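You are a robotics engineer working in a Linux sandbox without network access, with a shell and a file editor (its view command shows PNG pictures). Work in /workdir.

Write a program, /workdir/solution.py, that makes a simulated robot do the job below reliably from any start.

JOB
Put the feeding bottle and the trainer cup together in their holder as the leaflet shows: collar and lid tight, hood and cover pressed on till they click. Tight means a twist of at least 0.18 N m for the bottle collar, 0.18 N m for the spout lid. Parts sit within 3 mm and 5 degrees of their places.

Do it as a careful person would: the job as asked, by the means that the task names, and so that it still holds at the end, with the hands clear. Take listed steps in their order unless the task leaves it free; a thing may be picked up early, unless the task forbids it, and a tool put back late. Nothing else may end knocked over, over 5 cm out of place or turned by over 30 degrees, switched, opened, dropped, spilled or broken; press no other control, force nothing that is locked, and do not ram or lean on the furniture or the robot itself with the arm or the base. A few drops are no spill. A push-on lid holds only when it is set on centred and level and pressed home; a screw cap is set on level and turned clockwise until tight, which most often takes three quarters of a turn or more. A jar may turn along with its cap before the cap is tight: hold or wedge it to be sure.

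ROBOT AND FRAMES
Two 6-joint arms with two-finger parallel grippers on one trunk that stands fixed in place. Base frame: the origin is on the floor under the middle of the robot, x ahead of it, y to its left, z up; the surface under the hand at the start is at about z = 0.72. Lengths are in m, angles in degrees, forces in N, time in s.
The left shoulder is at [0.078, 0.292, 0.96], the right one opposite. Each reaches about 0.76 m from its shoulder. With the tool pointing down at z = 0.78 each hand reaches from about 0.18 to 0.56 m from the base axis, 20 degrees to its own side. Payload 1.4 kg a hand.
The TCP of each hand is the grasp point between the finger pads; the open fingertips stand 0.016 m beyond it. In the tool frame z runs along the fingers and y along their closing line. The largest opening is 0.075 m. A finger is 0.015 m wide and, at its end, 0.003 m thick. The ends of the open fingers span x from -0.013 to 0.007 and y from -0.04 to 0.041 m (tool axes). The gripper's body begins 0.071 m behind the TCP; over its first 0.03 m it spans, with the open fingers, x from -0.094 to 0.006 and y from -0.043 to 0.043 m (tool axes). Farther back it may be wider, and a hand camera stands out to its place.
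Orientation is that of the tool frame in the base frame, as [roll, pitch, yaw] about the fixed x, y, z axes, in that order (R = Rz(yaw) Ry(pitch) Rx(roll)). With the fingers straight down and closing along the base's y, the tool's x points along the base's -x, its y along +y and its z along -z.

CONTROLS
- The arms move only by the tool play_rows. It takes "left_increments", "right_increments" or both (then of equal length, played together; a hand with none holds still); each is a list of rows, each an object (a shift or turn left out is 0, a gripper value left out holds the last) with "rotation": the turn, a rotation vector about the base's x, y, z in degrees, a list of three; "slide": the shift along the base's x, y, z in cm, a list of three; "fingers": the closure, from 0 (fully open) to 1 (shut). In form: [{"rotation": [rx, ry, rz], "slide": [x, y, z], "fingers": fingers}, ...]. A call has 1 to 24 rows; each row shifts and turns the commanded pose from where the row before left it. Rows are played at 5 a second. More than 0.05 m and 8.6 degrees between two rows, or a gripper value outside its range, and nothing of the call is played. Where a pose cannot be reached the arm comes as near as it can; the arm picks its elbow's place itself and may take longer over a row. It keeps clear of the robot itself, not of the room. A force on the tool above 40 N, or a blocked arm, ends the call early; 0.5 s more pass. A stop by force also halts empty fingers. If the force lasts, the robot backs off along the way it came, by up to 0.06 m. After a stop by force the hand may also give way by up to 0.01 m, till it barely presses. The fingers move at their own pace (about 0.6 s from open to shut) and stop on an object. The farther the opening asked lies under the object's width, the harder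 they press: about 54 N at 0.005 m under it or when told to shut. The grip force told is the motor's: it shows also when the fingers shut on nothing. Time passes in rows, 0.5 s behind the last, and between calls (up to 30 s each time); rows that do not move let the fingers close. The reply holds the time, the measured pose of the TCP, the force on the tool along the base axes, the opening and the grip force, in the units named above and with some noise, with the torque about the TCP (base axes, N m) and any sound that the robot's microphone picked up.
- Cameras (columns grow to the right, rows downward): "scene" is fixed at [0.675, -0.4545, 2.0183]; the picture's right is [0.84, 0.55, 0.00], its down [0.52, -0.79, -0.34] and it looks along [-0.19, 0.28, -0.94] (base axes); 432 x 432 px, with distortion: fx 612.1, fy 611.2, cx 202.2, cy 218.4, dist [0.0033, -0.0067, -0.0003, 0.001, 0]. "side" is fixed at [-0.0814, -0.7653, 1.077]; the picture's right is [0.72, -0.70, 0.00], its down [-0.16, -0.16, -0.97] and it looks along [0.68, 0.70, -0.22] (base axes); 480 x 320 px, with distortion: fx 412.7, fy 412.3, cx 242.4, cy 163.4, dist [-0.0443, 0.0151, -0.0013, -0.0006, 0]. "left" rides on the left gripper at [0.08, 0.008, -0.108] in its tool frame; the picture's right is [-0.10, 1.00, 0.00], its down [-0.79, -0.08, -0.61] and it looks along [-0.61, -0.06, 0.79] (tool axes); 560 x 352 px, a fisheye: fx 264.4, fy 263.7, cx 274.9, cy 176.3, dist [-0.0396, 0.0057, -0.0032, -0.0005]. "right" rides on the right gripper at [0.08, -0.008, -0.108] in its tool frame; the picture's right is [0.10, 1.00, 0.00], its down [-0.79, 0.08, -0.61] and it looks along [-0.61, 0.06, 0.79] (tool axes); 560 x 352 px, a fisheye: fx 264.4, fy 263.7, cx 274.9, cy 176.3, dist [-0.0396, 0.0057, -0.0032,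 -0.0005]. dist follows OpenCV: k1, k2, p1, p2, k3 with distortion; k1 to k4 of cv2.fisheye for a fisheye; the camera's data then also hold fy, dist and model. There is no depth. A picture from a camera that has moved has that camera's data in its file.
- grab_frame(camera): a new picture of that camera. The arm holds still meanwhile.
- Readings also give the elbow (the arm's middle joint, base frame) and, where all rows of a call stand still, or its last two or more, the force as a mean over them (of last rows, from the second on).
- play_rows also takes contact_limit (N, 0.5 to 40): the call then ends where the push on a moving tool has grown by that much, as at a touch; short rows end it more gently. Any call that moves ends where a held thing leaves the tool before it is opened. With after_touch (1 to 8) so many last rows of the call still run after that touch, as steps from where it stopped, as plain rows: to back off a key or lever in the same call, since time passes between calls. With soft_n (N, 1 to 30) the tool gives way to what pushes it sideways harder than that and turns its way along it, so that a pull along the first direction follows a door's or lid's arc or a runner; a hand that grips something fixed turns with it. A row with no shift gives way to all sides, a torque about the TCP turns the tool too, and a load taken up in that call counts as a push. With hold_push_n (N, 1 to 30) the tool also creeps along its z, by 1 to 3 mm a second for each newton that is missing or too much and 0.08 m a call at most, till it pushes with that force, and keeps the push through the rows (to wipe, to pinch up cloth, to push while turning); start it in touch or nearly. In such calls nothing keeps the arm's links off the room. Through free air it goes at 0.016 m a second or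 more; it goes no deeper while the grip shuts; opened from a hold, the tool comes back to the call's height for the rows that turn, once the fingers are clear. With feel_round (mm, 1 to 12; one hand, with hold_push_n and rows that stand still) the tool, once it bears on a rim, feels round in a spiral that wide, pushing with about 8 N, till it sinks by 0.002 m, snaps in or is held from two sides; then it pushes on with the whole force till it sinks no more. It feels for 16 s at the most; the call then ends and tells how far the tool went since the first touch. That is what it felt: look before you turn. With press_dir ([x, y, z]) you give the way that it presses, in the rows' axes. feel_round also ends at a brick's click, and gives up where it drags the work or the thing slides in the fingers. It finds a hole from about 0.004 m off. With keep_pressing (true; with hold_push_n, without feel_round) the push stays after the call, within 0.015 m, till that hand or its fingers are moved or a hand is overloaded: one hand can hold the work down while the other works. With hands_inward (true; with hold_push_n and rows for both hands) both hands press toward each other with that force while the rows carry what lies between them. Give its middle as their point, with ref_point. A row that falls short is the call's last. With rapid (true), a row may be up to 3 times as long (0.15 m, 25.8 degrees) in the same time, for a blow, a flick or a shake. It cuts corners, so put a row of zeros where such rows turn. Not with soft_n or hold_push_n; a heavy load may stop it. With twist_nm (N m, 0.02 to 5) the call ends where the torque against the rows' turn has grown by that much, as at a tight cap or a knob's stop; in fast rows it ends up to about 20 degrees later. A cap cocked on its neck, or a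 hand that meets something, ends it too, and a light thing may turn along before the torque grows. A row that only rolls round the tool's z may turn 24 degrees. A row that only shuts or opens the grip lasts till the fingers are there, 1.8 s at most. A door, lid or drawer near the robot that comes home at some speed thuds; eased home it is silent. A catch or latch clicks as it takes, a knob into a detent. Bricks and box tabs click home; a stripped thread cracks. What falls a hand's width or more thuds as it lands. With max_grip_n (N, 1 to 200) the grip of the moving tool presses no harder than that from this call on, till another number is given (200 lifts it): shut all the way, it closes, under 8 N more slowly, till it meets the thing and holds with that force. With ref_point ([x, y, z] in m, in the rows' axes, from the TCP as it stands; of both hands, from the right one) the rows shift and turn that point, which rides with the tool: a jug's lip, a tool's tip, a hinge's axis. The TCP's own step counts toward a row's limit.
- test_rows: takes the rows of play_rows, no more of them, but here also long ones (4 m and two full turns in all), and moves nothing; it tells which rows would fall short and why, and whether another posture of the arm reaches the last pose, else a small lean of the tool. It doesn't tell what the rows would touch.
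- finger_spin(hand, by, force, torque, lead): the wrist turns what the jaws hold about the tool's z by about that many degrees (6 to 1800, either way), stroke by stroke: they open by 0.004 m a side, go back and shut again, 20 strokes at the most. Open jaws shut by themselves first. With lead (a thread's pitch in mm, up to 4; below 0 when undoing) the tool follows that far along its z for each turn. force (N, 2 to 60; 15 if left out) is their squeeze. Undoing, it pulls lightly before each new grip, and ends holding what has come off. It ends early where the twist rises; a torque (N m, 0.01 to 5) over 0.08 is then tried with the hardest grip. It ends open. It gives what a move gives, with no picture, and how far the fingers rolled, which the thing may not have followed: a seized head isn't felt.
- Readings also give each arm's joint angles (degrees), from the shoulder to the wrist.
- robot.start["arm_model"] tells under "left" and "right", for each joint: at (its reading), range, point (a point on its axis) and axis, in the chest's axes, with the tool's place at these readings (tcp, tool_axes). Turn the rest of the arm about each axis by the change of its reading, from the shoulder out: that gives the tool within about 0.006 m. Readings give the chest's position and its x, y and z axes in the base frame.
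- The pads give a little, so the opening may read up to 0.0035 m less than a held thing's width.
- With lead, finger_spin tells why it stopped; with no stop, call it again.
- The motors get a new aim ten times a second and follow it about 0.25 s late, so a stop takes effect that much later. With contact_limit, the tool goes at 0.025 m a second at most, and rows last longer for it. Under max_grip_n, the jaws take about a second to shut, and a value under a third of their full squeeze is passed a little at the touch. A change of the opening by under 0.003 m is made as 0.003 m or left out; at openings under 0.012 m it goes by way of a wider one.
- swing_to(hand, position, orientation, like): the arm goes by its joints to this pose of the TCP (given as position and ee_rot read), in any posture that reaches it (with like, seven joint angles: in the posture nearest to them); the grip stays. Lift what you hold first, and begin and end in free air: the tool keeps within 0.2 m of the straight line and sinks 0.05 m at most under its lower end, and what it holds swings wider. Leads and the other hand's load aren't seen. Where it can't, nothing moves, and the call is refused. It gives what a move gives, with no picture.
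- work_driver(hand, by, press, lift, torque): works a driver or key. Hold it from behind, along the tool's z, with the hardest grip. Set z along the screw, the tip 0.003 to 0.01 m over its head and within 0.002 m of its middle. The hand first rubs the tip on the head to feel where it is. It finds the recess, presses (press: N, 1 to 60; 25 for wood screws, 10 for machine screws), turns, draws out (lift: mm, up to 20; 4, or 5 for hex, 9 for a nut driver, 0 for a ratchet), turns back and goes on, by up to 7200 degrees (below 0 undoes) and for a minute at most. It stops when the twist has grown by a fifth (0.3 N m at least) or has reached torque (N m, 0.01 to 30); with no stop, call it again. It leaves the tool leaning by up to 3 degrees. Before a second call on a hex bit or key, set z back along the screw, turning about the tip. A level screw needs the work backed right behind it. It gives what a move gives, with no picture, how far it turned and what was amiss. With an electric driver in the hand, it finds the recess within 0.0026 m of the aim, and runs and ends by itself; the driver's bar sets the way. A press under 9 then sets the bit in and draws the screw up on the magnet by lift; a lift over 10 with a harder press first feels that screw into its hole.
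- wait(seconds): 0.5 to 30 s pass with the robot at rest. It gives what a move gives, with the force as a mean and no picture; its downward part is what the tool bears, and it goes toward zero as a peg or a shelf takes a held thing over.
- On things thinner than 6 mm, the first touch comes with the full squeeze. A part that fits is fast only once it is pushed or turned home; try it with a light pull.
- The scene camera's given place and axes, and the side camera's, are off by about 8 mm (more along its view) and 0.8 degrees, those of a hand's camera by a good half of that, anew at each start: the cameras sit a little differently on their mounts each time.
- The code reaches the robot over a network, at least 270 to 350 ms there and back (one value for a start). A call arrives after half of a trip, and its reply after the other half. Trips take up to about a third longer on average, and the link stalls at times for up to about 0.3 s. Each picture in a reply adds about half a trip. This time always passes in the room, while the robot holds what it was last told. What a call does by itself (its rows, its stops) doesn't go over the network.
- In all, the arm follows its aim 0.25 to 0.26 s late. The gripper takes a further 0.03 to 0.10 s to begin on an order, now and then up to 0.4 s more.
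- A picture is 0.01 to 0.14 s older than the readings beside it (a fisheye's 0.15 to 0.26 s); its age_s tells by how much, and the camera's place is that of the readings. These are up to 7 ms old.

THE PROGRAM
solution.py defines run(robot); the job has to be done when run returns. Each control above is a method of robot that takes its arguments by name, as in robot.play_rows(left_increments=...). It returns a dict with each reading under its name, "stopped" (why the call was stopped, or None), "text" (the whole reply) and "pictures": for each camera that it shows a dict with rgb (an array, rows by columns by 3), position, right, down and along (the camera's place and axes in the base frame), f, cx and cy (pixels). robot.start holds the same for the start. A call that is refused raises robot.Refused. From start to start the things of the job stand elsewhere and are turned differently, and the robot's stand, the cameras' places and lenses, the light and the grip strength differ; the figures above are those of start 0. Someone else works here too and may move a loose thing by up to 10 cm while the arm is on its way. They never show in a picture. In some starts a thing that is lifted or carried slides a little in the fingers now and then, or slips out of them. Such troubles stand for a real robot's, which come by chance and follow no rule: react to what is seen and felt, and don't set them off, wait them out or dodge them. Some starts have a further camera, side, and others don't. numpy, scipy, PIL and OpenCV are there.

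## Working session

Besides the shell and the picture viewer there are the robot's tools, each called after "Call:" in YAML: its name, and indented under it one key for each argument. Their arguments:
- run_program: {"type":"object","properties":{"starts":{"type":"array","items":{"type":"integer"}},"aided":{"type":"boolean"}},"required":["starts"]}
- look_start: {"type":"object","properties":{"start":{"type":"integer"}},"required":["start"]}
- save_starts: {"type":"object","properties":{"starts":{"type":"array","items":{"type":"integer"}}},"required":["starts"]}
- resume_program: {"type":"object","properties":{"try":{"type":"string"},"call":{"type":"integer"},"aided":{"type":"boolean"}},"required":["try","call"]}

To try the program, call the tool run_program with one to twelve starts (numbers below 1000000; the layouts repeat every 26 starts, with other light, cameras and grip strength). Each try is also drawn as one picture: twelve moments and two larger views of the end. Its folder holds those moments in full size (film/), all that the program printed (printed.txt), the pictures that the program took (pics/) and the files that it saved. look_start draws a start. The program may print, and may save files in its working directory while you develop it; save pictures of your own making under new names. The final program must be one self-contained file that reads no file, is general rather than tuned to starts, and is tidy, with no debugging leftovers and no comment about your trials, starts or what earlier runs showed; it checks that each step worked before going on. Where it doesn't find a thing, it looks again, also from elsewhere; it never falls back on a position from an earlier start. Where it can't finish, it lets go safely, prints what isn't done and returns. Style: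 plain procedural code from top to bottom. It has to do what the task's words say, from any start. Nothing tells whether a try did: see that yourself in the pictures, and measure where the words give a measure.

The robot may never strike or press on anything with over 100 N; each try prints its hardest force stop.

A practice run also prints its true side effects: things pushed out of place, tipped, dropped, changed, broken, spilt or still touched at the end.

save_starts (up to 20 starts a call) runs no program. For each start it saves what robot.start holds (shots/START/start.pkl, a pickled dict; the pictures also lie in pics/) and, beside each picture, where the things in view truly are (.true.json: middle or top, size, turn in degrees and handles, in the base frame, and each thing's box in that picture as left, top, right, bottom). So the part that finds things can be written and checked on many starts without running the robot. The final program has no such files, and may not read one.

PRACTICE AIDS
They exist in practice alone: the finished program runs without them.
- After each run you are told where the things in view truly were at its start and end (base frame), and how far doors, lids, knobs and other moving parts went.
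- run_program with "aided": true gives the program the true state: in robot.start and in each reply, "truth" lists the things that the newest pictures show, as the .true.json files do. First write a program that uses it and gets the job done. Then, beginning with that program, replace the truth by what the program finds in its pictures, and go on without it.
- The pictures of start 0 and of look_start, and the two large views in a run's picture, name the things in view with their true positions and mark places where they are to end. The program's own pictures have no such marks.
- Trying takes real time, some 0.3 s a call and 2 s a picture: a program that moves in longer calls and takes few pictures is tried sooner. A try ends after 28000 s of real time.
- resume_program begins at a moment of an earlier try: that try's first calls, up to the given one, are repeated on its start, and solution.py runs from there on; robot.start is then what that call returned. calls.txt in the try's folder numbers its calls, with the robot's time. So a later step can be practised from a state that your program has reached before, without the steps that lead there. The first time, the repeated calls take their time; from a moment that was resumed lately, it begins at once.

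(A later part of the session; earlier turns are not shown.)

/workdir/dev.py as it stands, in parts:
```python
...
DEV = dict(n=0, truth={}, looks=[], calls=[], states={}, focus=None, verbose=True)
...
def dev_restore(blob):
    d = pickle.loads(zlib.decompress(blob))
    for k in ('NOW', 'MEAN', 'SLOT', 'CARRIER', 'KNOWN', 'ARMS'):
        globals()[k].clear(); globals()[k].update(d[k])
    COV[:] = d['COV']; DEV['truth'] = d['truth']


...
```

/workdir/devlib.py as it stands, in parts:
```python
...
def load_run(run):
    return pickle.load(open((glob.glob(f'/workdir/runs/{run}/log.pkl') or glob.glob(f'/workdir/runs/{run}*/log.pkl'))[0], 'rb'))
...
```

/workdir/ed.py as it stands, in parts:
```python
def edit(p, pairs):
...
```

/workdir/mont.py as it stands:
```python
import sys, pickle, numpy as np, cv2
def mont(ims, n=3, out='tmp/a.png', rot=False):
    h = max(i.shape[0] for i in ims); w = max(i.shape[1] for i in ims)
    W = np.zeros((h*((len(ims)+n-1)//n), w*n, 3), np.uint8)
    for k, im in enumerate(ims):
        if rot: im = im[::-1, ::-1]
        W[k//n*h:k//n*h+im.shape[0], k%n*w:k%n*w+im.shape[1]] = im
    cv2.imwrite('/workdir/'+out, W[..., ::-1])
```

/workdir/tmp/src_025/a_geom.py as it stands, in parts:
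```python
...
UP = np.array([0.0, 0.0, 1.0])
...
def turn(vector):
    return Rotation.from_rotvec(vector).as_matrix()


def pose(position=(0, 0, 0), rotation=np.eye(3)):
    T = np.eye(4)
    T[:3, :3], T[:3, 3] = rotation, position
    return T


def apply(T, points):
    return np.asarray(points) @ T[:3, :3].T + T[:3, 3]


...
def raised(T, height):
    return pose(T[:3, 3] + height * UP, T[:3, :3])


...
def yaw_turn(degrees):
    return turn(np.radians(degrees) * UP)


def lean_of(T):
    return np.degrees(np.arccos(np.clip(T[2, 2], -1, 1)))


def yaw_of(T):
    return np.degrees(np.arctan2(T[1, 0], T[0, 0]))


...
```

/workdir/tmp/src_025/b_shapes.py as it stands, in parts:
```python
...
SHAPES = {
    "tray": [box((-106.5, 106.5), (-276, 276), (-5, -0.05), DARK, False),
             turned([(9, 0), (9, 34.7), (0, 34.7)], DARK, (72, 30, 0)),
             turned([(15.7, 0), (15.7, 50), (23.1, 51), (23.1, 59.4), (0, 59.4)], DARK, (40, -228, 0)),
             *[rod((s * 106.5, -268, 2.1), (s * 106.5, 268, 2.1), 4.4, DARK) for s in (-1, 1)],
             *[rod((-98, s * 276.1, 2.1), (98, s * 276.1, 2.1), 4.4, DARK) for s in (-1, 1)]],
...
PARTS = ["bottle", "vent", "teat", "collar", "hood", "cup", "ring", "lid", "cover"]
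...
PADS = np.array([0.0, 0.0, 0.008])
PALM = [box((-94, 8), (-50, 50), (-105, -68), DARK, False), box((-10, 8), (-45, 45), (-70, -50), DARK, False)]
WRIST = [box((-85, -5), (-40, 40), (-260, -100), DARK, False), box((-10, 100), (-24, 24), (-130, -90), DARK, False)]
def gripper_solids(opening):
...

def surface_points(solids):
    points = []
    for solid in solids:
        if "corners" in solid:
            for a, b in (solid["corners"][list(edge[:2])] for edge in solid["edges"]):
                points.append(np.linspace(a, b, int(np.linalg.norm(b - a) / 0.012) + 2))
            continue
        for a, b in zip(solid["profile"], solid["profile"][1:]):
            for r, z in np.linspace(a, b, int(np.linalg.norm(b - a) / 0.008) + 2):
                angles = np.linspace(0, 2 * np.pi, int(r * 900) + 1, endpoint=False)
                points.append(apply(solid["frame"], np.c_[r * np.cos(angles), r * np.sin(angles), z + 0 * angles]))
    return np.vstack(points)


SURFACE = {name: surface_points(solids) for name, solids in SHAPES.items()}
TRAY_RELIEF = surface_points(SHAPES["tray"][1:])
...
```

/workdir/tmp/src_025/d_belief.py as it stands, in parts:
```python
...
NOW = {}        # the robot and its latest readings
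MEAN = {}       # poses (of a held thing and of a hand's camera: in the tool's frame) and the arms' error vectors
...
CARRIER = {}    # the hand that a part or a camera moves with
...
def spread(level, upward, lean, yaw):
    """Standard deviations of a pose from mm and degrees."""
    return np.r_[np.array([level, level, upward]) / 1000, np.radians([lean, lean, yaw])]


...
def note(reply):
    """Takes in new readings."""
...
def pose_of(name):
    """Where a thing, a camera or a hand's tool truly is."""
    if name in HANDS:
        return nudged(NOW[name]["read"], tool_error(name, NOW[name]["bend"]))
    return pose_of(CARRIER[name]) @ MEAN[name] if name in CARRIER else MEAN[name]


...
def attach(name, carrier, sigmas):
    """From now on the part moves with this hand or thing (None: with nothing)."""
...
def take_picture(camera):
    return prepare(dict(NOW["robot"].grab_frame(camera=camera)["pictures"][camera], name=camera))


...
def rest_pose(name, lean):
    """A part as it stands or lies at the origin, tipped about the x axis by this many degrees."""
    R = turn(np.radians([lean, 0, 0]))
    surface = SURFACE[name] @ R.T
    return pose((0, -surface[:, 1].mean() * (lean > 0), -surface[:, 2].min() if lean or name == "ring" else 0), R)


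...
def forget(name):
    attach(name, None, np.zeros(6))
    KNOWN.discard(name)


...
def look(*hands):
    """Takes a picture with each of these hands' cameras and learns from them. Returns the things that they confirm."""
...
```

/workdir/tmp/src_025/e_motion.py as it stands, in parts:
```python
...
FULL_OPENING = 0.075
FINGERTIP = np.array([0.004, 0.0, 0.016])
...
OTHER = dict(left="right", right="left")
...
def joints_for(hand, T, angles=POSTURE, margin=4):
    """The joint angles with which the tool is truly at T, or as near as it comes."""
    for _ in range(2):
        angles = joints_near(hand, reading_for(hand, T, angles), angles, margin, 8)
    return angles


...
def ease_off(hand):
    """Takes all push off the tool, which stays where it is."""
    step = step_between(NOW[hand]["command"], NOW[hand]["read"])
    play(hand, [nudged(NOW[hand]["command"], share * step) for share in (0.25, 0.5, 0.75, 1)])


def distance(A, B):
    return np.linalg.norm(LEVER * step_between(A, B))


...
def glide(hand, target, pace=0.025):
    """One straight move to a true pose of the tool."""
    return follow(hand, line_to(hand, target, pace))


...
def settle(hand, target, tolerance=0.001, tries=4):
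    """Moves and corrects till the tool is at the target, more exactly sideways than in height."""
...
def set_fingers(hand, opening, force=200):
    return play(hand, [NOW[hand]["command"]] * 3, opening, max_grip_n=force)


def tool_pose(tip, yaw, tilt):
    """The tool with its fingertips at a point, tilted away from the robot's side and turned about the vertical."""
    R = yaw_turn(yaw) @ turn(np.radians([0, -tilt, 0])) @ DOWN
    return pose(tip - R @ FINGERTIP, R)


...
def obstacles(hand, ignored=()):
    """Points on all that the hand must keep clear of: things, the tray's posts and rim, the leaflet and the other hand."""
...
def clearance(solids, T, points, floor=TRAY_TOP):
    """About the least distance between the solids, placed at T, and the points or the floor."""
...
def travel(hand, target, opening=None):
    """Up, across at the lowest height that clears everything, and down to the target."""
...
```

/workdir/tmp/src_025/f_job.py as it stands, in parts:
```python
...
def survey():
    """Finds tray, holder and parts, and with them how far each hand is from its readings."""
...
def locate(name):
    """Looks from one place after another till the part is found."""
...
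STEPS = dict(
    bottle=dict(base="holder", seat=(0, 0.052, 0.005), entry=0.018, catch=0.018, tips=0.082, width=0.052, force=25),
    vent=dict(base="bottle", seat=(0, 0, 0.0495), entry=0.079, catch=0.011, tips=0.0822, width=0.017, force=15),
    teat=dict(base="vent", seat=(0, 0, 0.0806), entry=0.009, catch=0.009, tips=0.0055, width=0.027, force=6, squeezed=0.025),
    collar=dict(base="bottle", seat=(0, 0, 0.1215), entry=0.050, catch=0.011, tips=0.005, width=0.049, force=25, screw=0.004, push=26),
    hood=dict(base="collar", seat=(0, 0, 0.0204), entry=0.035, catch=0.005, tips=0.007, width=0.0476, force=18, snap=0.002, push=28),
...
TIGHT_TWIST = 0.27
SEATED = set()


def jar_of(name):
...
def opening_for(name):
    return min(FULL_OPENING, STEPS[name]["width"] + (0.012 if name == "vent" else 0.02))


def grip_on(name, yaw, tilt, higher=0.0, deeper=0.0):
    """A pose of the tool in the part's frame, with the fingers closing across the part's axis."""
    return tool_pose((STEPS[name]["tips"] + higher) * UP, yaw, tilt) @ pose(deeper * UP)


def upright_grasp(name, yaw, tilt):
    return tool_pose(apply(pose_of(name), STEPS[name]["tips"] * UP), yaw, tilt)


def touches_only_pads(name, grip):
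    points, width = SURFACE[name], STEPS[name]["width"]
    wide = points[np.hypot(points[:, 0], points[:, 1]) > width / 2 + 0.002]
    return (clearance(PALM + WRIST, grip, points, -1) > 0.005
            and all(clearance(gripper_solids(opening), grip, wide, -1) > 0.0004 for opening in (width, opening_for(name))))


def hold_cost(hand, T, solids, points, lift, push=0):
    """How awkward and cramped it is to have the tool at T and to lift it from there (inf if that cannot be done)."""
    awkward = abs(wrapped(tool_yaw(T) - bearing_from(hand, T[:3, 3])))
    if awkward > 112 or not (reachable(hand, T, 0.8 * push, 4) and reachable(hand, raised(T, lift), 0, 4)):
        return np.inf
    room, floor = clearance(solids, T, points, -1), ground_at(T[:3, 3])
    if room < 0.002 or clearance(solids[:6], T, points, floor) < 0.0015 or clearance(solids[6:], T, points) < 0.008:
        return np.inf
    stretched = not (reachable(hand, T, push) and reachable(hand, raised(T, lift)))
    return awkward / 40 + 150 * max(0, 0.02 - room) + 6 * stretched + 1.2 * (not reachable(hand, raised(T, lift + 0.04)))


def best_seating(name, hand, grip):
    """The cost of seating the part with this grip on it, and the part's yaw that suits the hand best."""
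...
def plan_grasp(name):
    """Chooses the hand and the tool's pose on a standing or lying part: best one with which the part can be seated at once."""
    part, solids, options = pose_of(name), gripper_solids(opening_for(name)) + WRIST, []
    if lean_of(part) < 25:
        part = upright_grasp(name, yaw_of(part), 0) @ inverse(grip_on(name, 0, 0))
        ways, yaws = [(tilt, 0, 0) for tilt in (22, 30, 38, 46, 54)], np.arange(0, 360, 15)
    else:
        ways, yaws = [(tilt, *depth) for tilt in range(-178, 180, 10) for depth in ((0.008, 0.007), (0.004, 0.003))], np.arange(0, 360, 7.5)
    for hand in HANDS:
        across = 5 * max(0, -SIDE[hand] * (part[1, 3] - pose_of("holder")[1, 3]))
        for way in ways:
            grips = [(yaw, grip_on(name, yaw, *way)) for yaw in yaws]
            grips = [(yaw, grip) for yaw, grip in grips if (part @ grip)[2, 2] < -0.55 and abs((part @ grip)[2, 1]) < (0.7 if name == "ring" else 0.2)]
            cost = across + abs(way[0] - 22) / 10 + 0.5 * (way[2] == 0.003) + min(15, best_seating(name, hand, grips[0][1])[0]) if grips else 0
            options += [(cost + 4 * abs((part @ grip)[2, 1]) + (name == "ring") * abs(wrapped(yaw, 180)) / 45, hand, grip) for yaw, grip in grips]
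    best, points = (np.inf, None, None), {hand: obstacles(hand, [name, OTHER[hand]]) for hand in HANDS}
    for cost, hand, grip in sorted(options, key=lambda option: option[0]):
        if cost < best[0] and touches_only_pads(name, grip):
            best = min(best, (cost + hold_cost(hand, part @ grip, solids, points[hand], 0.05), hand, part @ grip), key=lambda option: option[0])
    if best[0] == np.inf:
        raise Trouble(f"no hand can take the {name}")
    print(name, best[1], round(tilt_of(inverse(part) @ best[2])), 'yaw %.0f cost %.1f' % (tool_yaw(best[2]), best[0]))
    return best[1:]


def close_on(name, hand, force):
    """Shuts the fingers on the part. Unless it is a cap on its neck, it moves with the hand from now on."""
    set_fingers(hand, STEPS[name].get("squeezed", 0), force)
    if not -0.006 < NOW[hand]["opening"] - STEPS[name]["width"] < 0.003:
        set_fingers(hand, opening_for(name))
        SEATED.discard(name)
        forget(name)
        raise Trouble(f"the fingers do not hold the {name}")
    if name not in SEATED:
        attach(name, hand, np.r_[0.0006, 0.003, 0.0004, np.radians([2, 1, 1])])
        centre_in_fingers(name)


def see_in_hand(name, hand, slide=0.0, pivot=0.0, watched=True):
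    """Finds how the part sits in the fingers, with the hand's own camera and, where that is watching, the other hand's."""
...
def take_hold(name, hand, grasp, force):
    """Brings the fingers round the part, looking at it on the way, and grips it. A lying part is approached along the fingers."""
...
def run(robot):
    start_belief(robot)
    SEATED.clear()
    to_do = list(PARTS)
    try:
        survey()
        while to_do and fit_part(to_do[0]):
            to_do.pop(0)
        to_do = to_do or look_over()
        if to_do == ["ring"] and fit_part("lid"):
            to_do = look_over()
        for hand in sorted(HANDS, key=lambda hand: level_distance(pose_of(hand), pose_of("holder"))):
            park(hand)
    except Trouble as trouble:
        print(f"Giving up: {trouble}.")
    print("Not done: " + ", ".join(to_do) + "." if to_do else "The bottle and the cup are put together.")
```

```bash
cd /workdir && grep -n -B8 -A6 "#402 t618" runs/022_start1/printed.txt | cut -c1-250; echo; grep -n -B8 -A6 "#489 t773" runs/022_start13/printed.txt | cut -c1-250; echo; grep -n -B6 -A3 "NOTE slide bottle" runs/025_start32/printed.txt runs/024_start21/printed.txt | cut -c1-250
```

```text
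443- #395 fit r cup true[  84. -133.    0.] yaw-90.0 tilt0 err[ 0.2 -0.1 -0.3] lean0.2 | 
444-  #396 t609 r 2x cmd[-1.2  1.9 -7.7] rot[0.5 0.2 0.5] mv[-0.5  0.  -7.9] F[-0.7  0.8  1.2] Tz-0.08 op75.0 g0   
445- #397 fit r cup true[  84. -133.    0.] yaw-90.0 tilt0 err[ 0.2  0.  -0.3] lean0.2 | 
446-  #398 t612 r 3x cmd[0. 0. 0.] rot[0. 0. 0.] mv[ 1.1  0.  -2.1] F[-2.1  0.6  1.8] Tz0.02 op54.0 g22 {'max_grip_n': 25}  
447- #399 fit r cup true[  84. -133.    0.] yaw-90.0 tilt0 err[ 0.1  0.1 -0.2] lean0.4 | 
448-  #400 t614 r 3x cmd[ 7.5  2.7 37.4] rot[ 0.7 -1.8  0. ] mv[-1.  -0.7 15.1] F[ 0.8  0.3 -2. ] Tz-0.01 op54.0 g22   
449- #401 fit r cup true[  83. -134.   14.] yaw-90.0 tilt1 err[-0.7  0.4 -0.1] lean0.5 | 
450-== #401 set_on cup right 0
451:  #402 t618 r 2x cmd[-1.7 -0.7 31.1] rot[-0.1  0.6  0.1] mv[ 0.8  1.1 33.7] F[-4.6 -1.4  0.3] Tz-0.03 op34.3 g0  stopped in row 2 (right hand): the held thing left the tool; the commanded pose is now the measured one 
452-  #403 t619 r 5x cmd[-85.5  80.6   2.3] rot[ 0.1 -0.7 -0.4] mv[-86.9  79.9  -5.8] F[4.4 2.7 0.4] Tz0.04 op0.0 g25   
453-  #404 t620 r 1x cmd[ -1.1  -3.8 -22.6] rot[-0.7  1.1 -0.4] mv[ 0.8  0.  -7.6] F[ 0.5 -0.8  1.7] Tz0.06 op0.0 g26   
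454-  #405 t624 l 11x cmd[  29.4 -229.7 -120.7] rot[ -7.2  -7.9 -11.9] mv[  30.7 -229.8 -117.3] F[0.1 1.5 0.7] Tz0.00 op74.5 g0   
455-  #406 t625 l 1x cmd[ 2.7 -2.2 11.2] rot[-0.8 -1.8 -0.1] mv[ 0.9 -0.8  4.5] F[3.3 0.5 0.2] Tz-0.01 op74.5 g0   
456-TROUBLE the cup has slipped out of the fingers
457-== #406 let_go cup

541-  #482 t763 r 1x cmd[-0.   0.2  0. ] rot[ 0.1  0.  -0.3] mv[-1.   0.3 -1. ] F[-5.5 -1.3  0.1] Tz0.07 op75.0 g0   
542- #483 fit r ring true[  71.  -228.    54.5] yaw0.0 tilt0 err[ 0.9  1.1 -0.4] lean0.2 | cup true[ -1. -52.   5.] yaw-60.0 tilt0 err[ 0.1  0.6 -0.2] lean0.1 | 
543-  #484 t766 r 3x cmd[0. 0. 0.] rot[0. 0. 0.] mv[ 0.6 -0.5  0.7] F[-1.  -0.8  1. ] Tz-0.03 op54.0 g16 {'max_grip_n': 20}  
544- #485 fit r ring true[  71.  -229.    54.5] yaw0.0 tilt0 err[ 1.4  1.3 -0.2] lean0.2 | cup true[ -1. -52.   5.] yaw-60.0 tilt0 err[ 0.1  0.6 -0.2] lean0.1 | 
545-  #486 t769 r 3x cmd[ 4.9  1.9 37.4] rot[ 0.6 -2.   0. ] mv[ 1.6  0.  23.4] F[ 3.9  0.7 -1.1] Tz-0.01 op54.0 g16   
546- #487 fit r ring true[  72.  -228.    76.5] yaw0.0 tilt0 err[ 1.4  0.7 -0. ] lean0.1 | cup true[ -1. -52.   5.] yaw-60.0 tilt0 err[ 0.1  0.6 -0.2] lean0.1 | 
547-== #487 set_on ring right 0
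548-  #488 t772 r 4x cmd[-0.7 -0.2 88.1] rot[ 0.  -0.1  0. ] mv[ 0.3 -1.7 86.6] F[-3.2  0.1 -1.5] Tz-0.04 op51.5 g0   
549:  #489 t773 r 8x cmd[-77.6 181.  -14.5] rot[-0.1  2.6 -0.2] mv[-0.3  3.7  4.2] F[-0.9 -1.2 -0.5] Tz0.03 op33.8 g0  stopped in row 1 (right hand): the held thing left the tool; the commanded pose is now the measured one {'heard': 'thud'}
550-  #490 t775 r 8x cmd[-76.5 178.7 -11.3] rot[0.1 2.1 0.2] mv[-76. 176.  -8.] F[-2.6 -2.5 -0.4] Tz0.08 op0.0 g46   
551-  #491 t776 r 1x cmd[-1.5  0.9 -9.7] rot[0.4 0.4 0.1] mv[-0.6  2.1 -4.7] F[-2.6 -2.3  1.2] Tz0.02 op0.0 g46   
552-  #492 t780 l 13x cmd[  24.  -275.4  -92.8] rot[-20.4 -16.6 -14.7] mv[  24.5 -270.5  -93.6] F[ 1.6  0.1 -0.4] Tz0.02 op74.5 g0   
553-TROUBLE the ring has slipped out of the fingers
554-== #492 let_go ring
555-  #493 t782 l 4x cmd[ 1.2  3.1 -4.5] rot[1.1 0.7 0.3] mv[ 0.   0.3 -1.1] F[-0.2  0.   1.3] Tz0.02 op74.5 g0   

runs/025_start32/printed.txt-29-== #28 set_on bottle left 165
runs/025_start32/printed.txt-30-  #29 t54 l 1x cmd[-1.7  0.5 21.1] rot[0.2 0.5 0. ] mv[-1.6  0.4 20.9] F[-0.5  0.1 -2.8] Tz0.01 op50.4 g26   
runs/025_start32/printed.txt-31-  #30 t56 l 6x cmd[-82.3 -96.8  -4.4] rot[ -0.6  -0.1 -22.7] mv[-78.9 -95.1   0.4] F[ 3.1 -0.5 -0.3] Tz0.05 op50.4 g26   
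runs/025_start32/printed.txt-32-  #31 t60 r 11x cmd[  15.5  234.1 -103. ] rot[ 8.2 -7.5  3.2] mv[ 16.9 233.7 -99.6] F[0.3 0.7 1.8] Tz0.03 op75.0 g0   
runs/025_start32/printed.txt-33-  #32 t61 r 1x cmd[ 5.4  3.9 14.6] rot[ 1.  -1.6 -0. ] mv[-1.2  0.8  2.2] F[-0.8 -1.6 -1.3] Tz0.04 op75.0 g0   
runs/025_start32/printed.txt-34- #34 fit lr 
runs/025_start32/printed.txt:35:NOTE slide bottle 2 0.60 0.64 [ 4.6  0.5 16.3 -0.2 -2.6  0.1]
runs/025_start32/printed.txt-36- #34 fit lr bottle true[ 1. 52. 21.] yaw-110.0 tilt3 err[-0.1  0.7  0.3] lean2.4 | 
runs/025_start32/printed.txt-37-  #35 t65 l 2x cmd[ 1.4  1.3 -3.1] rot[1.3 3.8 0.2] mv[ 0.8 -0.3  8.1] F[-4.5  3.1 -0.5] Tz0.02 op50.4 g26   
runs/025_start32/printed.txt-38-  #36 t66 l 1x cmd[-0.3 -1.2 -1. ] rot[ 0.5 -0.1  0.6] mv[-0.5 -1.3 -2.5] F[-4.9  1.5 -0.2] Tz-0.03 op50.4 g26   
--
runs/024_start21/printed.txt-23- #25 fit l bottle true[ 82. 148.   0.] yaw-90.0 tilt0 err[ 0.8 -0.3  0.3] lean0.2 | 
runs/024_start21/printed.txt-24-  #26 t51 l 3x cmd[0. 0. 0.] rot[0. 0. 0.] mv[-0.8  0.  -3.2] F[-0.4  1.2  0.8] Tz0.01 op50.4 g23 {'max_grip_n': 25}  
runs/024_start21/printed.txt-25- #27 fit l 
runs/024_start21/printed.txt-26- #27 fit l bottle true[ 82. 148.   0.] yaw-90.0 tilt0 err[ 0.9 -0.1  0.3] lean0.5 | 
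runs/024_start21/printed.txt-27-  #28 t53 l 3x cmd[ 4.5 -1.5 34.3] rot[-0.6 -1.6  0. ] mv[-0.6  0.2 15. ] F[ 3.5 -0.8 -2.1] Tz0.04 op49.9 g21   
runs/024_start21/printed.txt-28- #29 fit l 
runs/024_start21/printed.txt:29:NOTE slide bottle 1 0.43 0.87 [ 4.7  1.  10.6 -0.5 -0.6  0.2]
runs/024_start21/printed.txt-30- #29 fit l bottle true[ 80. 149.   3.] yaw-93.0 tilt1 err[ 0.4  0.1 -0.1] lean0.7 | 
runs/024_start21/printed.txt-31-== #29 set_on bottle left 180
runs/024_start21/printed.txt-32-  #30 t57 l 2x cmd[-1.4  0.6 43. ] rot[ 0.2  0.5 -0. ] mv[-1.5  0.7 41.5] F[-1.7  0.9 -2.9] Tz-0.01 op49.9 g23   
```

```bash
cd /workdir && cat > /tmp/e1.py <<'E'
import sys; sys.path.insert(0,'/workdir')
from ed import edit
edit('b_shapes.py', [
('def surface_points(solids):', 'def surface_points(solids, pace=0.012):'),
('int(np.linalg.norm(b - a) / 0.012) + 2))', 'int(np.linalg.norm(b - a) / pace) + 2))'),
('SURFACE = {name: surface_points(solids) for name, solids in SHAPES.items()}', 'SURFACE = {name: surface_points(solids, 0.003 if name == "ring" else 0.012) for name, solids in SHAPES.items()}'),
])
edit('f_job.py', [
('SEATED = set()\n', 'SEATED = set()\nMISSED_GRASPS = []\n'),
(('def grip_on(', 'def upright_grasp('), '''def grip_on(name, yaw, tilt, depth=0.0):
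    """A pose of the tool in the part's frame, with the fingers closing across the part's axis.
    At depth 0 the fingertips meet the axis; at depth 1 the middle of the pads does, a little higher up."""
    return tool_pose((STEPS[name]["tips"] + 0.0065 * (depth > 0)) * UP, yaw, tilt) @ pose(depth * (FINGERTIP - PADS))


'''),
(('def touches_only_pads(', 'def hold_cost('), '''def touches_only_pads(name, grip):
    points, width, gap = SURFACE[name], STEPS[name]["width"], 0.002 if name == "ring" else 0.0004
    wide = points[np.hypot(points[:, 0], points[:, 1]) > width / 2 + 0.002]
    return (clearance(PALM + WRIST, grip, points, -1) > 0.005
            and all(clearance(gripper_solids(opening), grip, wide, -1) > gap for opening in np.linspace(width, opening_for(name), 3)))


'''),
('[(tilt, 0, 0) for tilt in (22, 30, 38, 46, 54)]', '[(tilt, 0) for tilt in (22, 30, 38, 46, 54)]'),
('[(tilt, *depth) for tilt in range(-178, 180, 10) for depth in ((0.008, 0.007), (0.004, 0.003))], np.arange(0, 360, 7.5)', '[(tilt, depth) for tilt in range(-178, 180, 10) for depth in (1, 0.65)], np.arange(0, 360, 5)'),
('0.5 * (way[2] == 0.003)', '2 * (0 < way[1] < 1)'),
('''    for cost, hand, grip in sorted(options, key=lambda option: option[0]):
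''', '''    for cost, hand, grip in sorted(options, key=lambda option: option[0]):
        cost += 3 * sum(distance(part @ grip, missed) < 0.05 for missed in MISSED_GRASPS)
'''),
('''        SEATED.discard(name)
        forget(name)
''', '''        MISSED_GRASPS.append(pose_of(hand))
        SEATED.discard(name)
        forget(name)
'''),
('    SEATED.clear()\n', '    SEATED.clear()\n    MISSED_GRASPS.clear()\n'),
])
E
python3 /tmp/e1.py && cat ed.py && cat > t24.py <<'E'
from devlib import *
def room_of(name, grip):
    points, width = SURFACE[name], STEPS[name]["width"]
    wide = points[np.hypot(points[:, 0], points[:, 1]) > width / 2 + 0.002]
    return min(clearance(gripper_solids(o), grip, wide, -1) for o in np.linspace(width, opening_for(name), 3))
for run, n in (('025_start42', 393), ('025_start29', 416), ('025_start40', 436)):
    L = load_run(run); dev_restore(L['states'][n]); SEATED.update(n for n in PARTS if CARRIER.get(n) in SHAPES)
    t=time.time()
    try:
        hand, g = plan_grasp('ring')
        grip = inverse(pose_of('ring')) @ g
        print(run, 'tool z', g[:3,2], 'closing', g[:3,1], 'in ring', grip[:3,1], 'pads', apply(grip, PADS)*1000, 'room %.1f' % (1000*room_of('ring', grip)), best_seating('ring', hand, grip), '%.1fs' % (time.time()-t))
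    except Trouble as e: print(e)
E
python3 t24.py
```

```text
def edit(p, pairs):
    p = '/workdir/src/' + p; s = open(p).read()
    for a, b in pairs:
        if isinstance(a, tuple):
            i = s.index(a[0]); j = s.index(a[1], i) if a[1] else len(s); s = s[:i] + b + s[j:]
        else:
            assert a in s, a
            s = s.replace(a, b)
    open(p, 'w').write(s)
no hand can take the ring
no hand can take the ring
no hand can take the ring
```

```bash
cd /workdir && cat > t25.py <<'E'
from devlib import *
name='ring'
def room_of(grip, op):
    points, width = SURFACE[name], STEPS[name]["width"]
    wide = points[np.hypot(points[:, 0], points[:, 1]) > width / 2 + 0.002]
    return min(clearance(gripper_solids(o), grip, wide, -1) for o in np.linspace(width, op, 3))
part = rest_pose('ring', 63)
for depth in (1, .65):
  for op in (.075, .066):
    print('depth', depth, 'op', op, ' cell: room/floor/toolz')
    print('     ', *['%11d' % t for t in range(-70, 71, 14)])
    for yaw in (20,30,40,50,60,70,80,90,100,110,120,130,140,150,160):
        row=[]
        for tilt in range(-70, 71, 14):
            g = grip_on(name, yaw, tilt, depth); T = part @ g
            fl = min(apply(T, s['corners'])[:,2].min() for s in gripper_solids(op)[:6]); fl2 = min(apply(T, s['corners'])[:,2].min() for s in gripper_solids(op)[6:]+WRIST)
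            r = room_of(g, op)
            row.append('%3.0f/%3.0f/%3.0f' % (1000*r, 1000*min(fl, fl2-0.006), np.degrees(np.arccos(-T[2,2]))) if r>0 and min(fl, fl2-.006)>0 else '     .     ')
        print('%4d ' % yaw, *row)
E
python3 t25.py
```

```text
depth 1 op 0.075  cell: room/floor/toolz
              -70         -56         -42         -28         -14           0          14          28          42          56          70
  20       .           .           .           .           .           .           .           .           .           .           .     
  30       .           .           .           .           .           .           .           .           .           .           .     
  40       .           .           .           .           .           .           .           .           .           .           .     
  50       .           .           .           .           .           .           .           .           .           .           .     
  60       .           .           .           .           .           .           .           .           .           .           .     
  70       .           .           .           .           .           .           .           .           .           .           .     
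  80       .           .           .           .           .           .           .           .           .           .           .     
  90       .           .           .           .           .           .           .           .           .           .           .     
 100       .           .           .           .           .           .           .           .           .           .           .     
 110       .           .           .           .           .           .           .           .           .           .           .     
 120       .           .           .           .           .           .           .           .           .           .           .     
 130       .           .           .           .           .           .           .           .           .           .           .     
 140       .           .           .           .           .           .           .           .           .           .           .     
 150       .           .           .           .           .           .           .           .           .           .           .     
 160       .           .           .           .           .           .           .           .           .           .           .     
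depth 1 op 0.066  cell: room/floor/toolz
              -70         -56         -42         -28         -14           0          14          28          42          56          70
  20       .           .           .           .           .           .           .           .           .           .           .     
  30       .           .           .           .           .           .           .           .           .           .           .     
  40       .           .           .           .           .           .           .           .           .           .           .     
  50       .           .           .           .           .           .           .           .           .           .           .     
  60       .           .           .           .           .           .           .           .           .           .           .     
  70       .           .           .           .           .           .           .           .           .           .           .     
  80       .           .           .           .           .           .           .           .           .           .           .     
  90       .           .           .           .           .           .           .           .           .           .           .     
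 100       .           .           .           .           .           .           .           .           .           .           .     
 110       .           .           .           .           .           .           .           .           .           .           .     
 120       .           .           .           .           .           .           .           .           .           .           .     
 130       .           .           .           .           .           .           .           .           .           .           .     
 140       .           .           .           .           .           .           .           .           .           .           .     
 150       .           .           .           .           .           .           .           .           .           .           .     
 160       .           .           .           .           .           .           .           .           .           .           .     
depth 0.65 op 0.075  cell: room/floor/toolz
              -70         -56         -42         -28         -14           0          14          28          42          56          70
  20       .           .           .           .           .           .           .           .           .           .           .     
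  30       .           .           .           .           .           .           .           .           .           .           .     
  40       .           .           .           .           .           .           .           .           .           .           .     
  50       .           .           .           .           .           .           .           .           .           .           .     
  60       .           .           .           .           .           .           .           .           .           .           .     
  70       .           .           .           .           .           .           .           .           .           .           .     
  80       .           .           .           .           .           .           .           .           .           .           .     
  90       .           .           .           .           .           .           .           .           .           .           .     
 100       .           .           .           .           .           .           .           .           .           .           .     
 110       .           .           .           .           .           .           .           .           .           .           .     
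 120       .           .           .           .           .           .           .           .           .           .           .     
 130       .           .           .           .           .           .           .           .           .           .           .     
 140       .           .           .           .           .           .           .           .           .           .           .     
 150       .           .           .           .           .           .           .           .           .           .           .     
 160       .           .           .           .           .           .           .           .           .           .           .     
depth 0.65 op 0.066  cell: room/floor/toolz
              -70         -56         -42         -28         -14           0          14          28          42          56          70
  20       .           .           .           .           .           .           .           .           .           .           .     
  30       .           .           .           .           .           .           .           .           .           .           .     
  40       .           .           .           .           .           .           .           .           .           .           .     
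  50       .           .           .           .        1/  1/ 53      .           .           .           .           .           .     
  60       .           .           .           .           .           .           .           .           .           .           .     
  70       .           .           .           .           .           .           .           .           .           .           .     
  80       .           .           .           .           .           .           .           .           .           .           .     
  90       .           .           .           .           .           .           .           .           .           .           .     
 100       .           .           .           .           .           .           .           .           .           .           .     
 110       .           .           .           .           .           .           .           .           .           .           .     
 120       .           .           .           .           .           .           .           .           .           .           .     
 130       .           .           .           .        1/  1/ 53      .           .           .           .           .           .     
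 140       .           .           .           .           .           .           .           .           .           .           .     
 150       .           .           .           .           .           .           .           .           .           .           .     
 160       .           .           .           .           .           .           .           .           .           .           .     
```

```bash
cd /workdir && cat build.py && cat > s5.py <<'E'
def ring_truth():
    t = DEV['truth']['handle ring']; return t['centre'], t.get('tilt'), t.get('yaw')
def script():
    DEV['verbose'] = False
    survey(); name = 'ring'
    for lean in (0, 1.5, -1.5, 3, -3, 5, -5, 8):
        if not locate(name): break
        if lean_of(pose_of(name)) > 25: print('LYING'); break
        hand, grasp = plan_grasp(name)
        take_hold(name, hand, grasp, 20)
        see_in_hand(name, hand, watched=False)
        glide(hand, raised(pose_of(hand), 0.02), 0.008)
        see_in_hand(name, hand, watched=False)
        spot = apply(pose_of('tray'), (0.03, -0.14, 0.0435)) if lean == 0 else spot
        if lean == 0:
            pts = obstacles(hand, [OTHER[hand]])
            spots = apply(pose_of("tray"), [(x, y, 0.0435) for x in np.arange(-0.05, 0.07, 0.013) for y in np.arange(-0.225, -0.05, 0.012)])
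            yaw0 = yaw_of(pose_of(name))
            room = [np.linalg.norm(pts[:, None, :2] - apply(pose(s, yaw_turn(yaw0)), SURFACE[name][::10])[:, :2], axis=2).min() for s in spots]
            spot = spots[np.argmax(room)]; print('room', max(room))
        T = pose(spot - 0.0435 * UP, yaw_turn(yaw0)) @ pose(rotation=turn(np.radians([lean, 0, 0]))) @ pose(0.0435 * UP)
        travel(hand, raised(T, 0.012) @ inverse(MEAN[name]))
        see_in_hand(name, hand, watched=False)
        settle(hand, raised(T, 0.003) @ inverse(MEAN[name]), 0.0007)
        see_in_hand(name, hand, watched=False)
        glide(hand, raised(T, -0.001) @ inverse(MEAN[name]), 0.002)
        see_in_hand(name, hand, watched=False)
        print('LEAN', lean, 'held', ring_truth(), (inverse(pose(spot, yaw_turn(yaw0))) @ pose_of(name))[:3, 2:].T * [[57], [1000]])
        ease_off(hand); set_fingers(hand, FULL_OPENING); attach(name, None, spread(1, 1, 2, 2)); take_picture(hand); print('  open', ring_truth())
        glide(hand, raised(pose_of(hand), 0.04), 0.01)
        for _ in range(3):
            note(NOW['robot'].wait(seconds=30)); take_picture(hand); print('  ', ring_truth())
        look(hand)
E
cp src/f_job.py tmp/f_new.py; python3 build.py dev s5.py
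```

```text
"""build.py            -> final solution
   build.py dev [script.py] [run n] -> dev build; with run n: state after call n of that run"""
import sys, glob, pickle, base64
src = ''.join(open(f).read() for f in sorted(glob.glob('/workdir/src/[a-z]_*.py')))
a = sys.argv[1:]
if a:
    a = a[1:]; script = ''
    if a and a[0].endswith('.py'): script = open(a[0]).read(); a = a[1:]
    state, n = None, 0
    if a:
        n = int(a[1]); state = base64.b64encode(pickle.load(open(f'/workdir/runs/{a[0]}/log.pkl', 'rb'))['states'][n]).decode()
    src += f"\nSTATE = {state!r}\nSTATE_N = {n}\nTRACE = {open('/workdir/trace.txt').read().split()}\n" + open('/workdir/dev.py').read() + '\n' + script
open('/workdir/solution.py', 'w').write(src)
```

Call:
run_program:
  starts: [0,2]
  aided: true

```text
start 0: the program ran to its end; ended at 184 s after 59 calls; force stops 0; side effects: none; picture: runs/026_start0/film.png
truly, at the start (base frame, m): feeding bottle middle [0.534, 0.118, 0.789], turned -90.0 degrees; vent tube middle [0.554, 0.0, 0.77], turned -90.0 degrees; bottle teat middle [0.432, 0.115, 0.746], turned -90.0 degrees; trainer cup middle [0.538, -0.165, 0.77], turned -90.0 degrees; handle ring middle [0.522, -0.258, 0.759], turned 0.0 degrees; bottle collar middle [0.432, 0.198, 0.737], turned -90.0 degrees; bottle hood middle [0.534, 0.202, 0.747], turned -90.0 degrees; spout lid middle [0.432, -0.178, 0.749], turned -90.0 degrees; spout cover middle [0.414, -0.265, 0.742], turned -90.0 degrees; twin holder middle [0.452, -0.03, 0.736], turned -90.0 degrees; drying tray middle [0.482, -0.03, 0.752], turned -90.0 degrees; screwdriver middle [0.618, 0.401, 0.733], turned 42.0 degrees; leaflet middle [0.72, -0.25, 0.853], turned -89.0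 degrees
truly, at the end (base frame, m): feeding bottle middle [0.534, 0.118, 0.789], turned -90.0 degrees; vent tube middle [0.554, 0.0, 0.77], turned -90.0 degrees; bottle teat middle [0.432, 0.115, 0.746], turned -90.0 degrees; trainer cup middle [0.538, -0.165, 0.77], turned -90.0 degrees; handle ring middle [0.495, -0.221, 0.739], turned 3.0 degrees; bottle collar middle [0.432, 0.198, 0.737], turned -90.0 degrees; bottle hood middle [0.534, 0.202, 0.747], turned -90.0 degrees; spout lid middle [0.432, -0.178, 0.749], turned -90.0 degrees; spout cover middle [0.414, -0.265, 0.742], turned -90.0 degrees; drying tray middle [0.482, -0.03, 0.752], turned -90.0 degrees; twin holder middle [0.452, -0.03, 0.736], turned -90.0 degrees; leaflet middle [0.72, -0.25, 0.853], turned -89.0 degrees; screwdriver middle [0.58, -0.519, 0.731], turned 84.0 degrees; left teal door pivot pin middle [0.554, 0.497, 0.733], slid to -0.0 (shut 0.0, open 0.008); screwdriver middle [0.618, 0.401, 0.733], turned 42.0 degrees; left pink door pivot pin middle [0.597, 0.527, 0.785], slid to -0.0 (shut 0.0, open 0.008)
truly, parts that move: right teal door handle screw turns from 0 (shut) to 720 (open) degrees: 0 at the start, 0 to 0 on the way, 0 at the end; right pink door handle screw turns from 0 (shut) to 720 (open) degrees: 0 at the start, 0 to 0 on the way, 0 at the end; left teal door pivot pin slides from 0 (shut) to 8 (open) mm: -0 at the start, -0 to -0 on the way, -0 at the end; right teal door pivot pin slides from 0 (shut) to 8 (open) mm: -0 at the start, -0 to -0 on the way, -0 at the end; left pink door pivot pin slides from 0 (shut) to 8 (open) mm: -0 at the start, -0 to -0 on the way, -0 at the end; right orange cabinet door turns from 0 (shut) to 150 (open) degrees: 0 at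 the start, 0 to 0 on the way, 0 at the end

start 2: the program ran to its end; ended at 182 s after 58 calls; force stops 0; side effects: none; picture: runs/026_start2/film.png
truly, at the start (base frame, m): feeding bottle middle [0.534, 0.268, 0.789], turned -90.0 degrees; vent tube middle [0.554, 0.15, 0.77], turned -90.0 degrees; bottle teat middle [0.432, 0.265, 0.746], turned -90.0 degrees; trainer cup middle [0.538, -0.015, 0.77], turned -90.0 degrees; handle ring middle [0.522, -0.108, 0.759], turned 0.0 degrees; bottle collar middle [0.432, 0.348, 0.737], turned -90.0 degrees; bottle hood middle [0.534, 0.352, 0.747], turned -90.0 degrees; spout lid middle [0.432, -0.028, 0.749], turned -90.0 degrees; spout cover middle [0.414, -0.115, 0.742], turned -90.0 degrees; screwdriver middle [0.58, -0.369, 0.731], turned 84.0 degrees; right pink door pivot pin middle [0.408, 0.799, 0.866], slid to -0.0 (shut 0.0, open 0.008); cabinet top panel middle [0.234, -0.715, 0.74], turned -94.0 degrees
truly, at the end (base frame, m): feeding bottle middle [0.534, 0.268, 0.789], turned -90.0 degrees; vent tube middle [0.554, 0.15, 0.77], turned -90.0 degrees; bottle teat middle [0.432, 0.265, 0.746], turned -90.0 degrees; trainer cup middle [0.538, -0.015, 0.77], turned -90.0 degrees; handle ring middle [0.491, -0.071, 0.739], turned 4.0 degrees; bottle collar middle [0.432, 0.348, 0.737], turned -90.0 degrees; bottle hood middle [0.534, 0.352, 0.747], turned -90.0 degrees; spout lid middle [0.432, -0.028, 0.749], turned -90.0 degrees; spout cover middle [0.414, -0.115, 0.742], turned -90.0 degrees; drying tray middle [0.482, 0.12, 0.752], turned -90.0 degrees; twin holder middle [0.452, 0.12, 0.736], turned -90.0 degrees; leaflet middle [0.715, -0.114, 0.853], turned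 -92.0 degrees; screwdriver middle [0.58, -0.369, 0.731], turned 84.0 degrees; right pink door pivot pin middle [0.408, 0.799, 0.866], slid to -0.0 (shut 0.0, open 0.008); left teal door pivot pin middle [0.554, 0.647, 0.733], slid to -0.0 (shut 0.0, open 0.008); screwdriver middle [0.618, 0.551, 0.733], turned 42.0 degrees
truly, parts that move: right pink door pivot pin slides from 0 (shut) to 8 (open) mm: -0 at the start, -0 to -0 on the way, -0 at the end; left teal door pivot pin slides from 0 (shut) to 8 (open) mm: -0 at the start, -0 to -0 on the way, -0 at the end; left teal door handle screw turns from 0 (shut) to 720 (open) degrees: -0 at the start, -0 to -0 on the way, -0 at the end; left pink door pivot pin slides from 0 (shut) to 8 (open) mm: -0 at the start, -0 to -0 on the way, -0 at the end; right orange cabinet door turns from 0 (shut) to 150 (open) degrees: 0 at the start, 0 to 0 on the way, 0 at the end
```

```bash
cd /workdir && grep -hv "^ *$" runs/026_start0/printed.txt runs/026_start2/printed.txt | cut -c1-200 | tail -60
```

```text
== #0 survey
== #16 locate ring
ring right 22 yaw -0 cost 1.0
== #16 take_hold ring right 20
room 0.006068948255258638
LEAN 0 held ([0.489, -0.221, 0.758], 2, 0.0) [[-1.8  0.9 57. ]
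 [ 3.9 -1.1 10.7]]
  open ([0.495, -0.221, 0.739], 60, 3.0)
   ([0.495, -0.221, 0.739], 60, 3.0)
   ([0.495, -0.221, 0.739], 60, 3.0)
   ([0.495, -0.221, 0.739], 60, 3.0)
 #53 fit r ?ring true[  43.  -191.    34.5] yaw3.0 tilt60 err[-7.2  9.4 21. ] lean2.0 | cup true[  86. -135.    0.] yaw-90.0 tilt0 err[-0.4  0.2 -0.1] lean0.3 | BAD ['ring']
== #53 locate ring
ring right 22 yaw 0 cost 2.8
== #53 take_hold ring right 20
 #59 fit r ?ring true[  43.  -191.    34.5] yaw3.0 tilt60 err[-7.2  9.4 21. ] lean2.0 | cup true[  86. -135.    0.] yaw-90.0 tilt0 err[-0.4  0.3 -0.1] lean0.3 | BAD ['ring']
Traceback (most recent call last):
  File "solution.py", line 1793, in run
    start_belief(spy); script()
                       ~~~~~~^^
  File "solution.py", line 1811, in script
    take_hold(name, hand, grasp, 20)
    ~~~~~~~~~^^^^^^^^^^^^^^^^^^^^^^^
  File "solution.py", line 1772, in inner
    return fn(*a, **k)
  File "solution.py", line 1375, in take_hold
    raise Trouble(f"the {name} is not where it was")
<run_path>.Trouble: the ring is not where it was
== #0 survey
== #15 locate ring
ring right 30 yaw 15 cost 2.2
== #15 take_hold ring right 20
room 0.0061162812676915715
LEAN 0 held ([0.487, -0.07, 0.759], 1, 0.0) [[-0.8  0.3 57. ]
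 [ 3.2 -0.4 10.5]]
  open ([0.491, -0.071, 0.739], 60, 4.0)
   ([0.491, -0.071, 0.739], 60, 4.0)
   ([0.491, -0.071, 0.739], 60, 4.0)
   ([0.491, -0.071, 0.739], 60, 4.0)
 #51 fit r ?ring true[  39.  -191.    34.5] yaw4.0 tilt60 err[-6.2 11.6 20.4] lean1.0 | cup true[  86. -135.    0.] yaw-90.0 tilt0 err[-0.   0.5  0.1] lean0.3 | BAD ['ring']
== #51 locate ring
ring right 30 yaw 0 cost 3.4
== #51 take_hold ring right 20
 #58 fit r ?ring true[  39.  -191.    34.5] yaw4.0 tilt60 err[-6.2 11.6 20.4] lean1.0 | cup true[  86. -135.    0.] yaw-90.0 tilt0 err[-0.   0.6  0. ] lean0.2 | BAD ['ring']
Traceback (most recent call last):
  File "solution.py", line 1793, in run
    start_belief(spy); script()
                       ~~~~~~^^
  File "solution.py", line 1811, in script
    take_hold(name, hand, grasp, 20)
    ~~~~~~~~~^^^^^^^^^^^^^^^^^^^^^^^
  File "solution.py", line 1772, in inner
    return fn(*a, **k)
  File "solution.py", line 1375, in take_hold
    raise Trouble(f"the {name} is not where it was")
<run_path>.Trouble: the ring is not where it was
```

```bash
cd /workdir && python3 - <<'E'
s=open('s5.py').read()
i=s.index("        spot = apply(pose_of('tray')"); j=s.index("        T = pose(spot")
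s=s[:i]+"        spot, yaw0 = apply(pose_of('tray'), (-0.04, -0.37, 0.0385)), 30\n"+s[j:]
s=s.replace("        look(hand)\n","        look(hand)\n        if ring_truth()[1] > 20: break\n").replace("range(3)","range(2)")
s=s.replace("        travel(hand, raised(T, 0.012)", "        T = min([T, T @ pose(rotation=yaw_turn(180))], key=lambda T: distance(T, pose_of(name)))\n        travel(hand, raised(T, 0.012)")
open('s5.py','w').write(s)
E
python3 build.py dev s5.py
```

```text
(no output)
```

Call:
run_program:
  starts: [2]
  aided: true

```text
start 2: the program ran to its end; ended at 235 s after 76 calls; force stops 0; side effects: none; picture: runs/027_start2/film.png
truly, at the start (base frame, m): feeding bottle middle [0.534, 0.268, 0.789], turned -90.0 degrees; vent tube middle [0.554, 0.15, 0.77], turned -90.0 degrees; bottle teat middle [0.432, 0.265, 0.746], turned -90.0 degrees; trainer cup middle [0.538, -0.015, 0.77], turned -90.0 degrees; handle ring middle [0.522, -0.108, 0.759], turned 0.0 degrees; bottle collar middle [0.432, 0.348, 0.737], turned -90.0 degrees; bottle hood middle [0.534, 0.352, 0.747], turned -90.0 degrees; spout lid middle [0.432, -0.028, 0.749], turned -90.0 degrees; spout cover middle [0.414, -0.115, 0.742], turned -90.0 degrees; screwdriver middle [0.58, -0.369, 0.731], turned 84.0 degrees; right pink door pivot pin middle [0.408, 0.799, 0.866], slid to -0.0 (shut 0.0, open 0.008); cabinet top panel middle [0.234, -0.715, 0.74], turned -94.0 degrees
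truly, at the end (base frame, m): feeding bottle middle [0.534, 0.268, 0.789], turned -90.0 degrees; vent tube middle [0.554, 0.15, 0.77], turned -90.0 degrees; bottle teat middle [0.432, 0.265, 0.746], turned -90.0 degrees; trainer cup middle [0.538, -0.015, 0.77], turned -90.0 degrees; handle ring middle [0.452, -0.267, 0.734], turned 30.0 degrees; bottle collar middle [0.432, 0.348, 0.737], turned -90.0 degrees; bottle hood middle [0.534, 0.352, 0.747], turned -90.0 degrees; spout lid middle [0.432, -0.028, 0.749], turned -90.0 degrees; spout cover middle [0.414, -0.115, 0.742], turned -90.0 degrees; screwdriver middle [0.58, -0.369, 0.731], turned 84.0 degrees; leaflet middle [0.715, -0.114, 0.853], turned -92.0 degrees; right pink door pivot pin middle [0.408, 0.799, 0.866], slid to -0.0 (shut 0.0, open 0.008); left teal door pivot pin middle [0.554, 0.647, 0.733], slid to -0.0 (shut 0.0, open 0.008); screwdriver middle [0.618, 0.551, 0.733], turned 42.0 degrees; left teal door handle screw middle [0.548, 0.682, 0.754], turned to -0.0 degrees (shut 0.0, open 720.0); drying tray middle [0.482, 0.12, 0.752], turned -90.0 degrees
truly, parts that move: right pink door pivot pin slides from 0 (shut) to 8 (open) mm: -0 at the start, -0 to -0 on the way, -0 at the end; left teal door pivot pin slides from 0 (shut) to 8 (open) mm: -0 at the start, -0 to -0 on the way, -0 at the end; left teal door handle screw turns from 0 (shut) to 720 (open) degrees: -0 at the start, -0 to -0 on the way, -0 at the end; left pink door pivot pin slides from 0 (shut) to 8 (open) mm: -0 at the start, -0 to -0 on the way, -0 at the end; right orange cabinet door turns from 0 (shut) to 150 (open) degrees: 0 at the start, 0 to 0 on the way, 0 at the end
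```

```bash
cd /workdir && grep -hv "^ *$" runs/027_start2/printed.txt | cut -c1-200 | tail -70
```

```text
== #0 survey
== #15 locate ring
ring right 30 yaw 14 cost 2.2
== #15 take_hold ring right 20
LEAN 0 held ([0.444, -0.25, 0.744], 0, 30.0) [[-0.1  0.1 57. ]
 [ 1.2 -1.1  1.6]]
  open ([0.445, -0.251, 0.744], 0, 30.0)
   ([0.445, -0.251, 0.744], 0, 30.0)
   ([0.445, -0.251, 0.744], 0, 30.0)
== #49 locate ring
ring right 30 yaw 15 cost 1.4
== #49 take_hold ring right 20
LEAN 1.5 held ([0.444, -0.253, 0.744], 2, 30.0) [[-0.1 -1.4 57. ]
 [ 1.6 -1.5  1.9]]
  open ([0.447, -0.257, 0.743], 14, 30.0)
   ([0.452, -0.267, 0.734], 60, 30.0)
   ([0.452, -0.267, 0.734], 60, 30.0)
 #76 fit r ?ring true[   0.  -387.    29.5] yaw30.0 tilt60 err[-8.5 18.  10.9] lean1.4 | cup true[  86. -135.    0.] yaw-90.0 tilt0 err[-1.3  0.1  0.2] lean0.2 | BAD ['ring']
```

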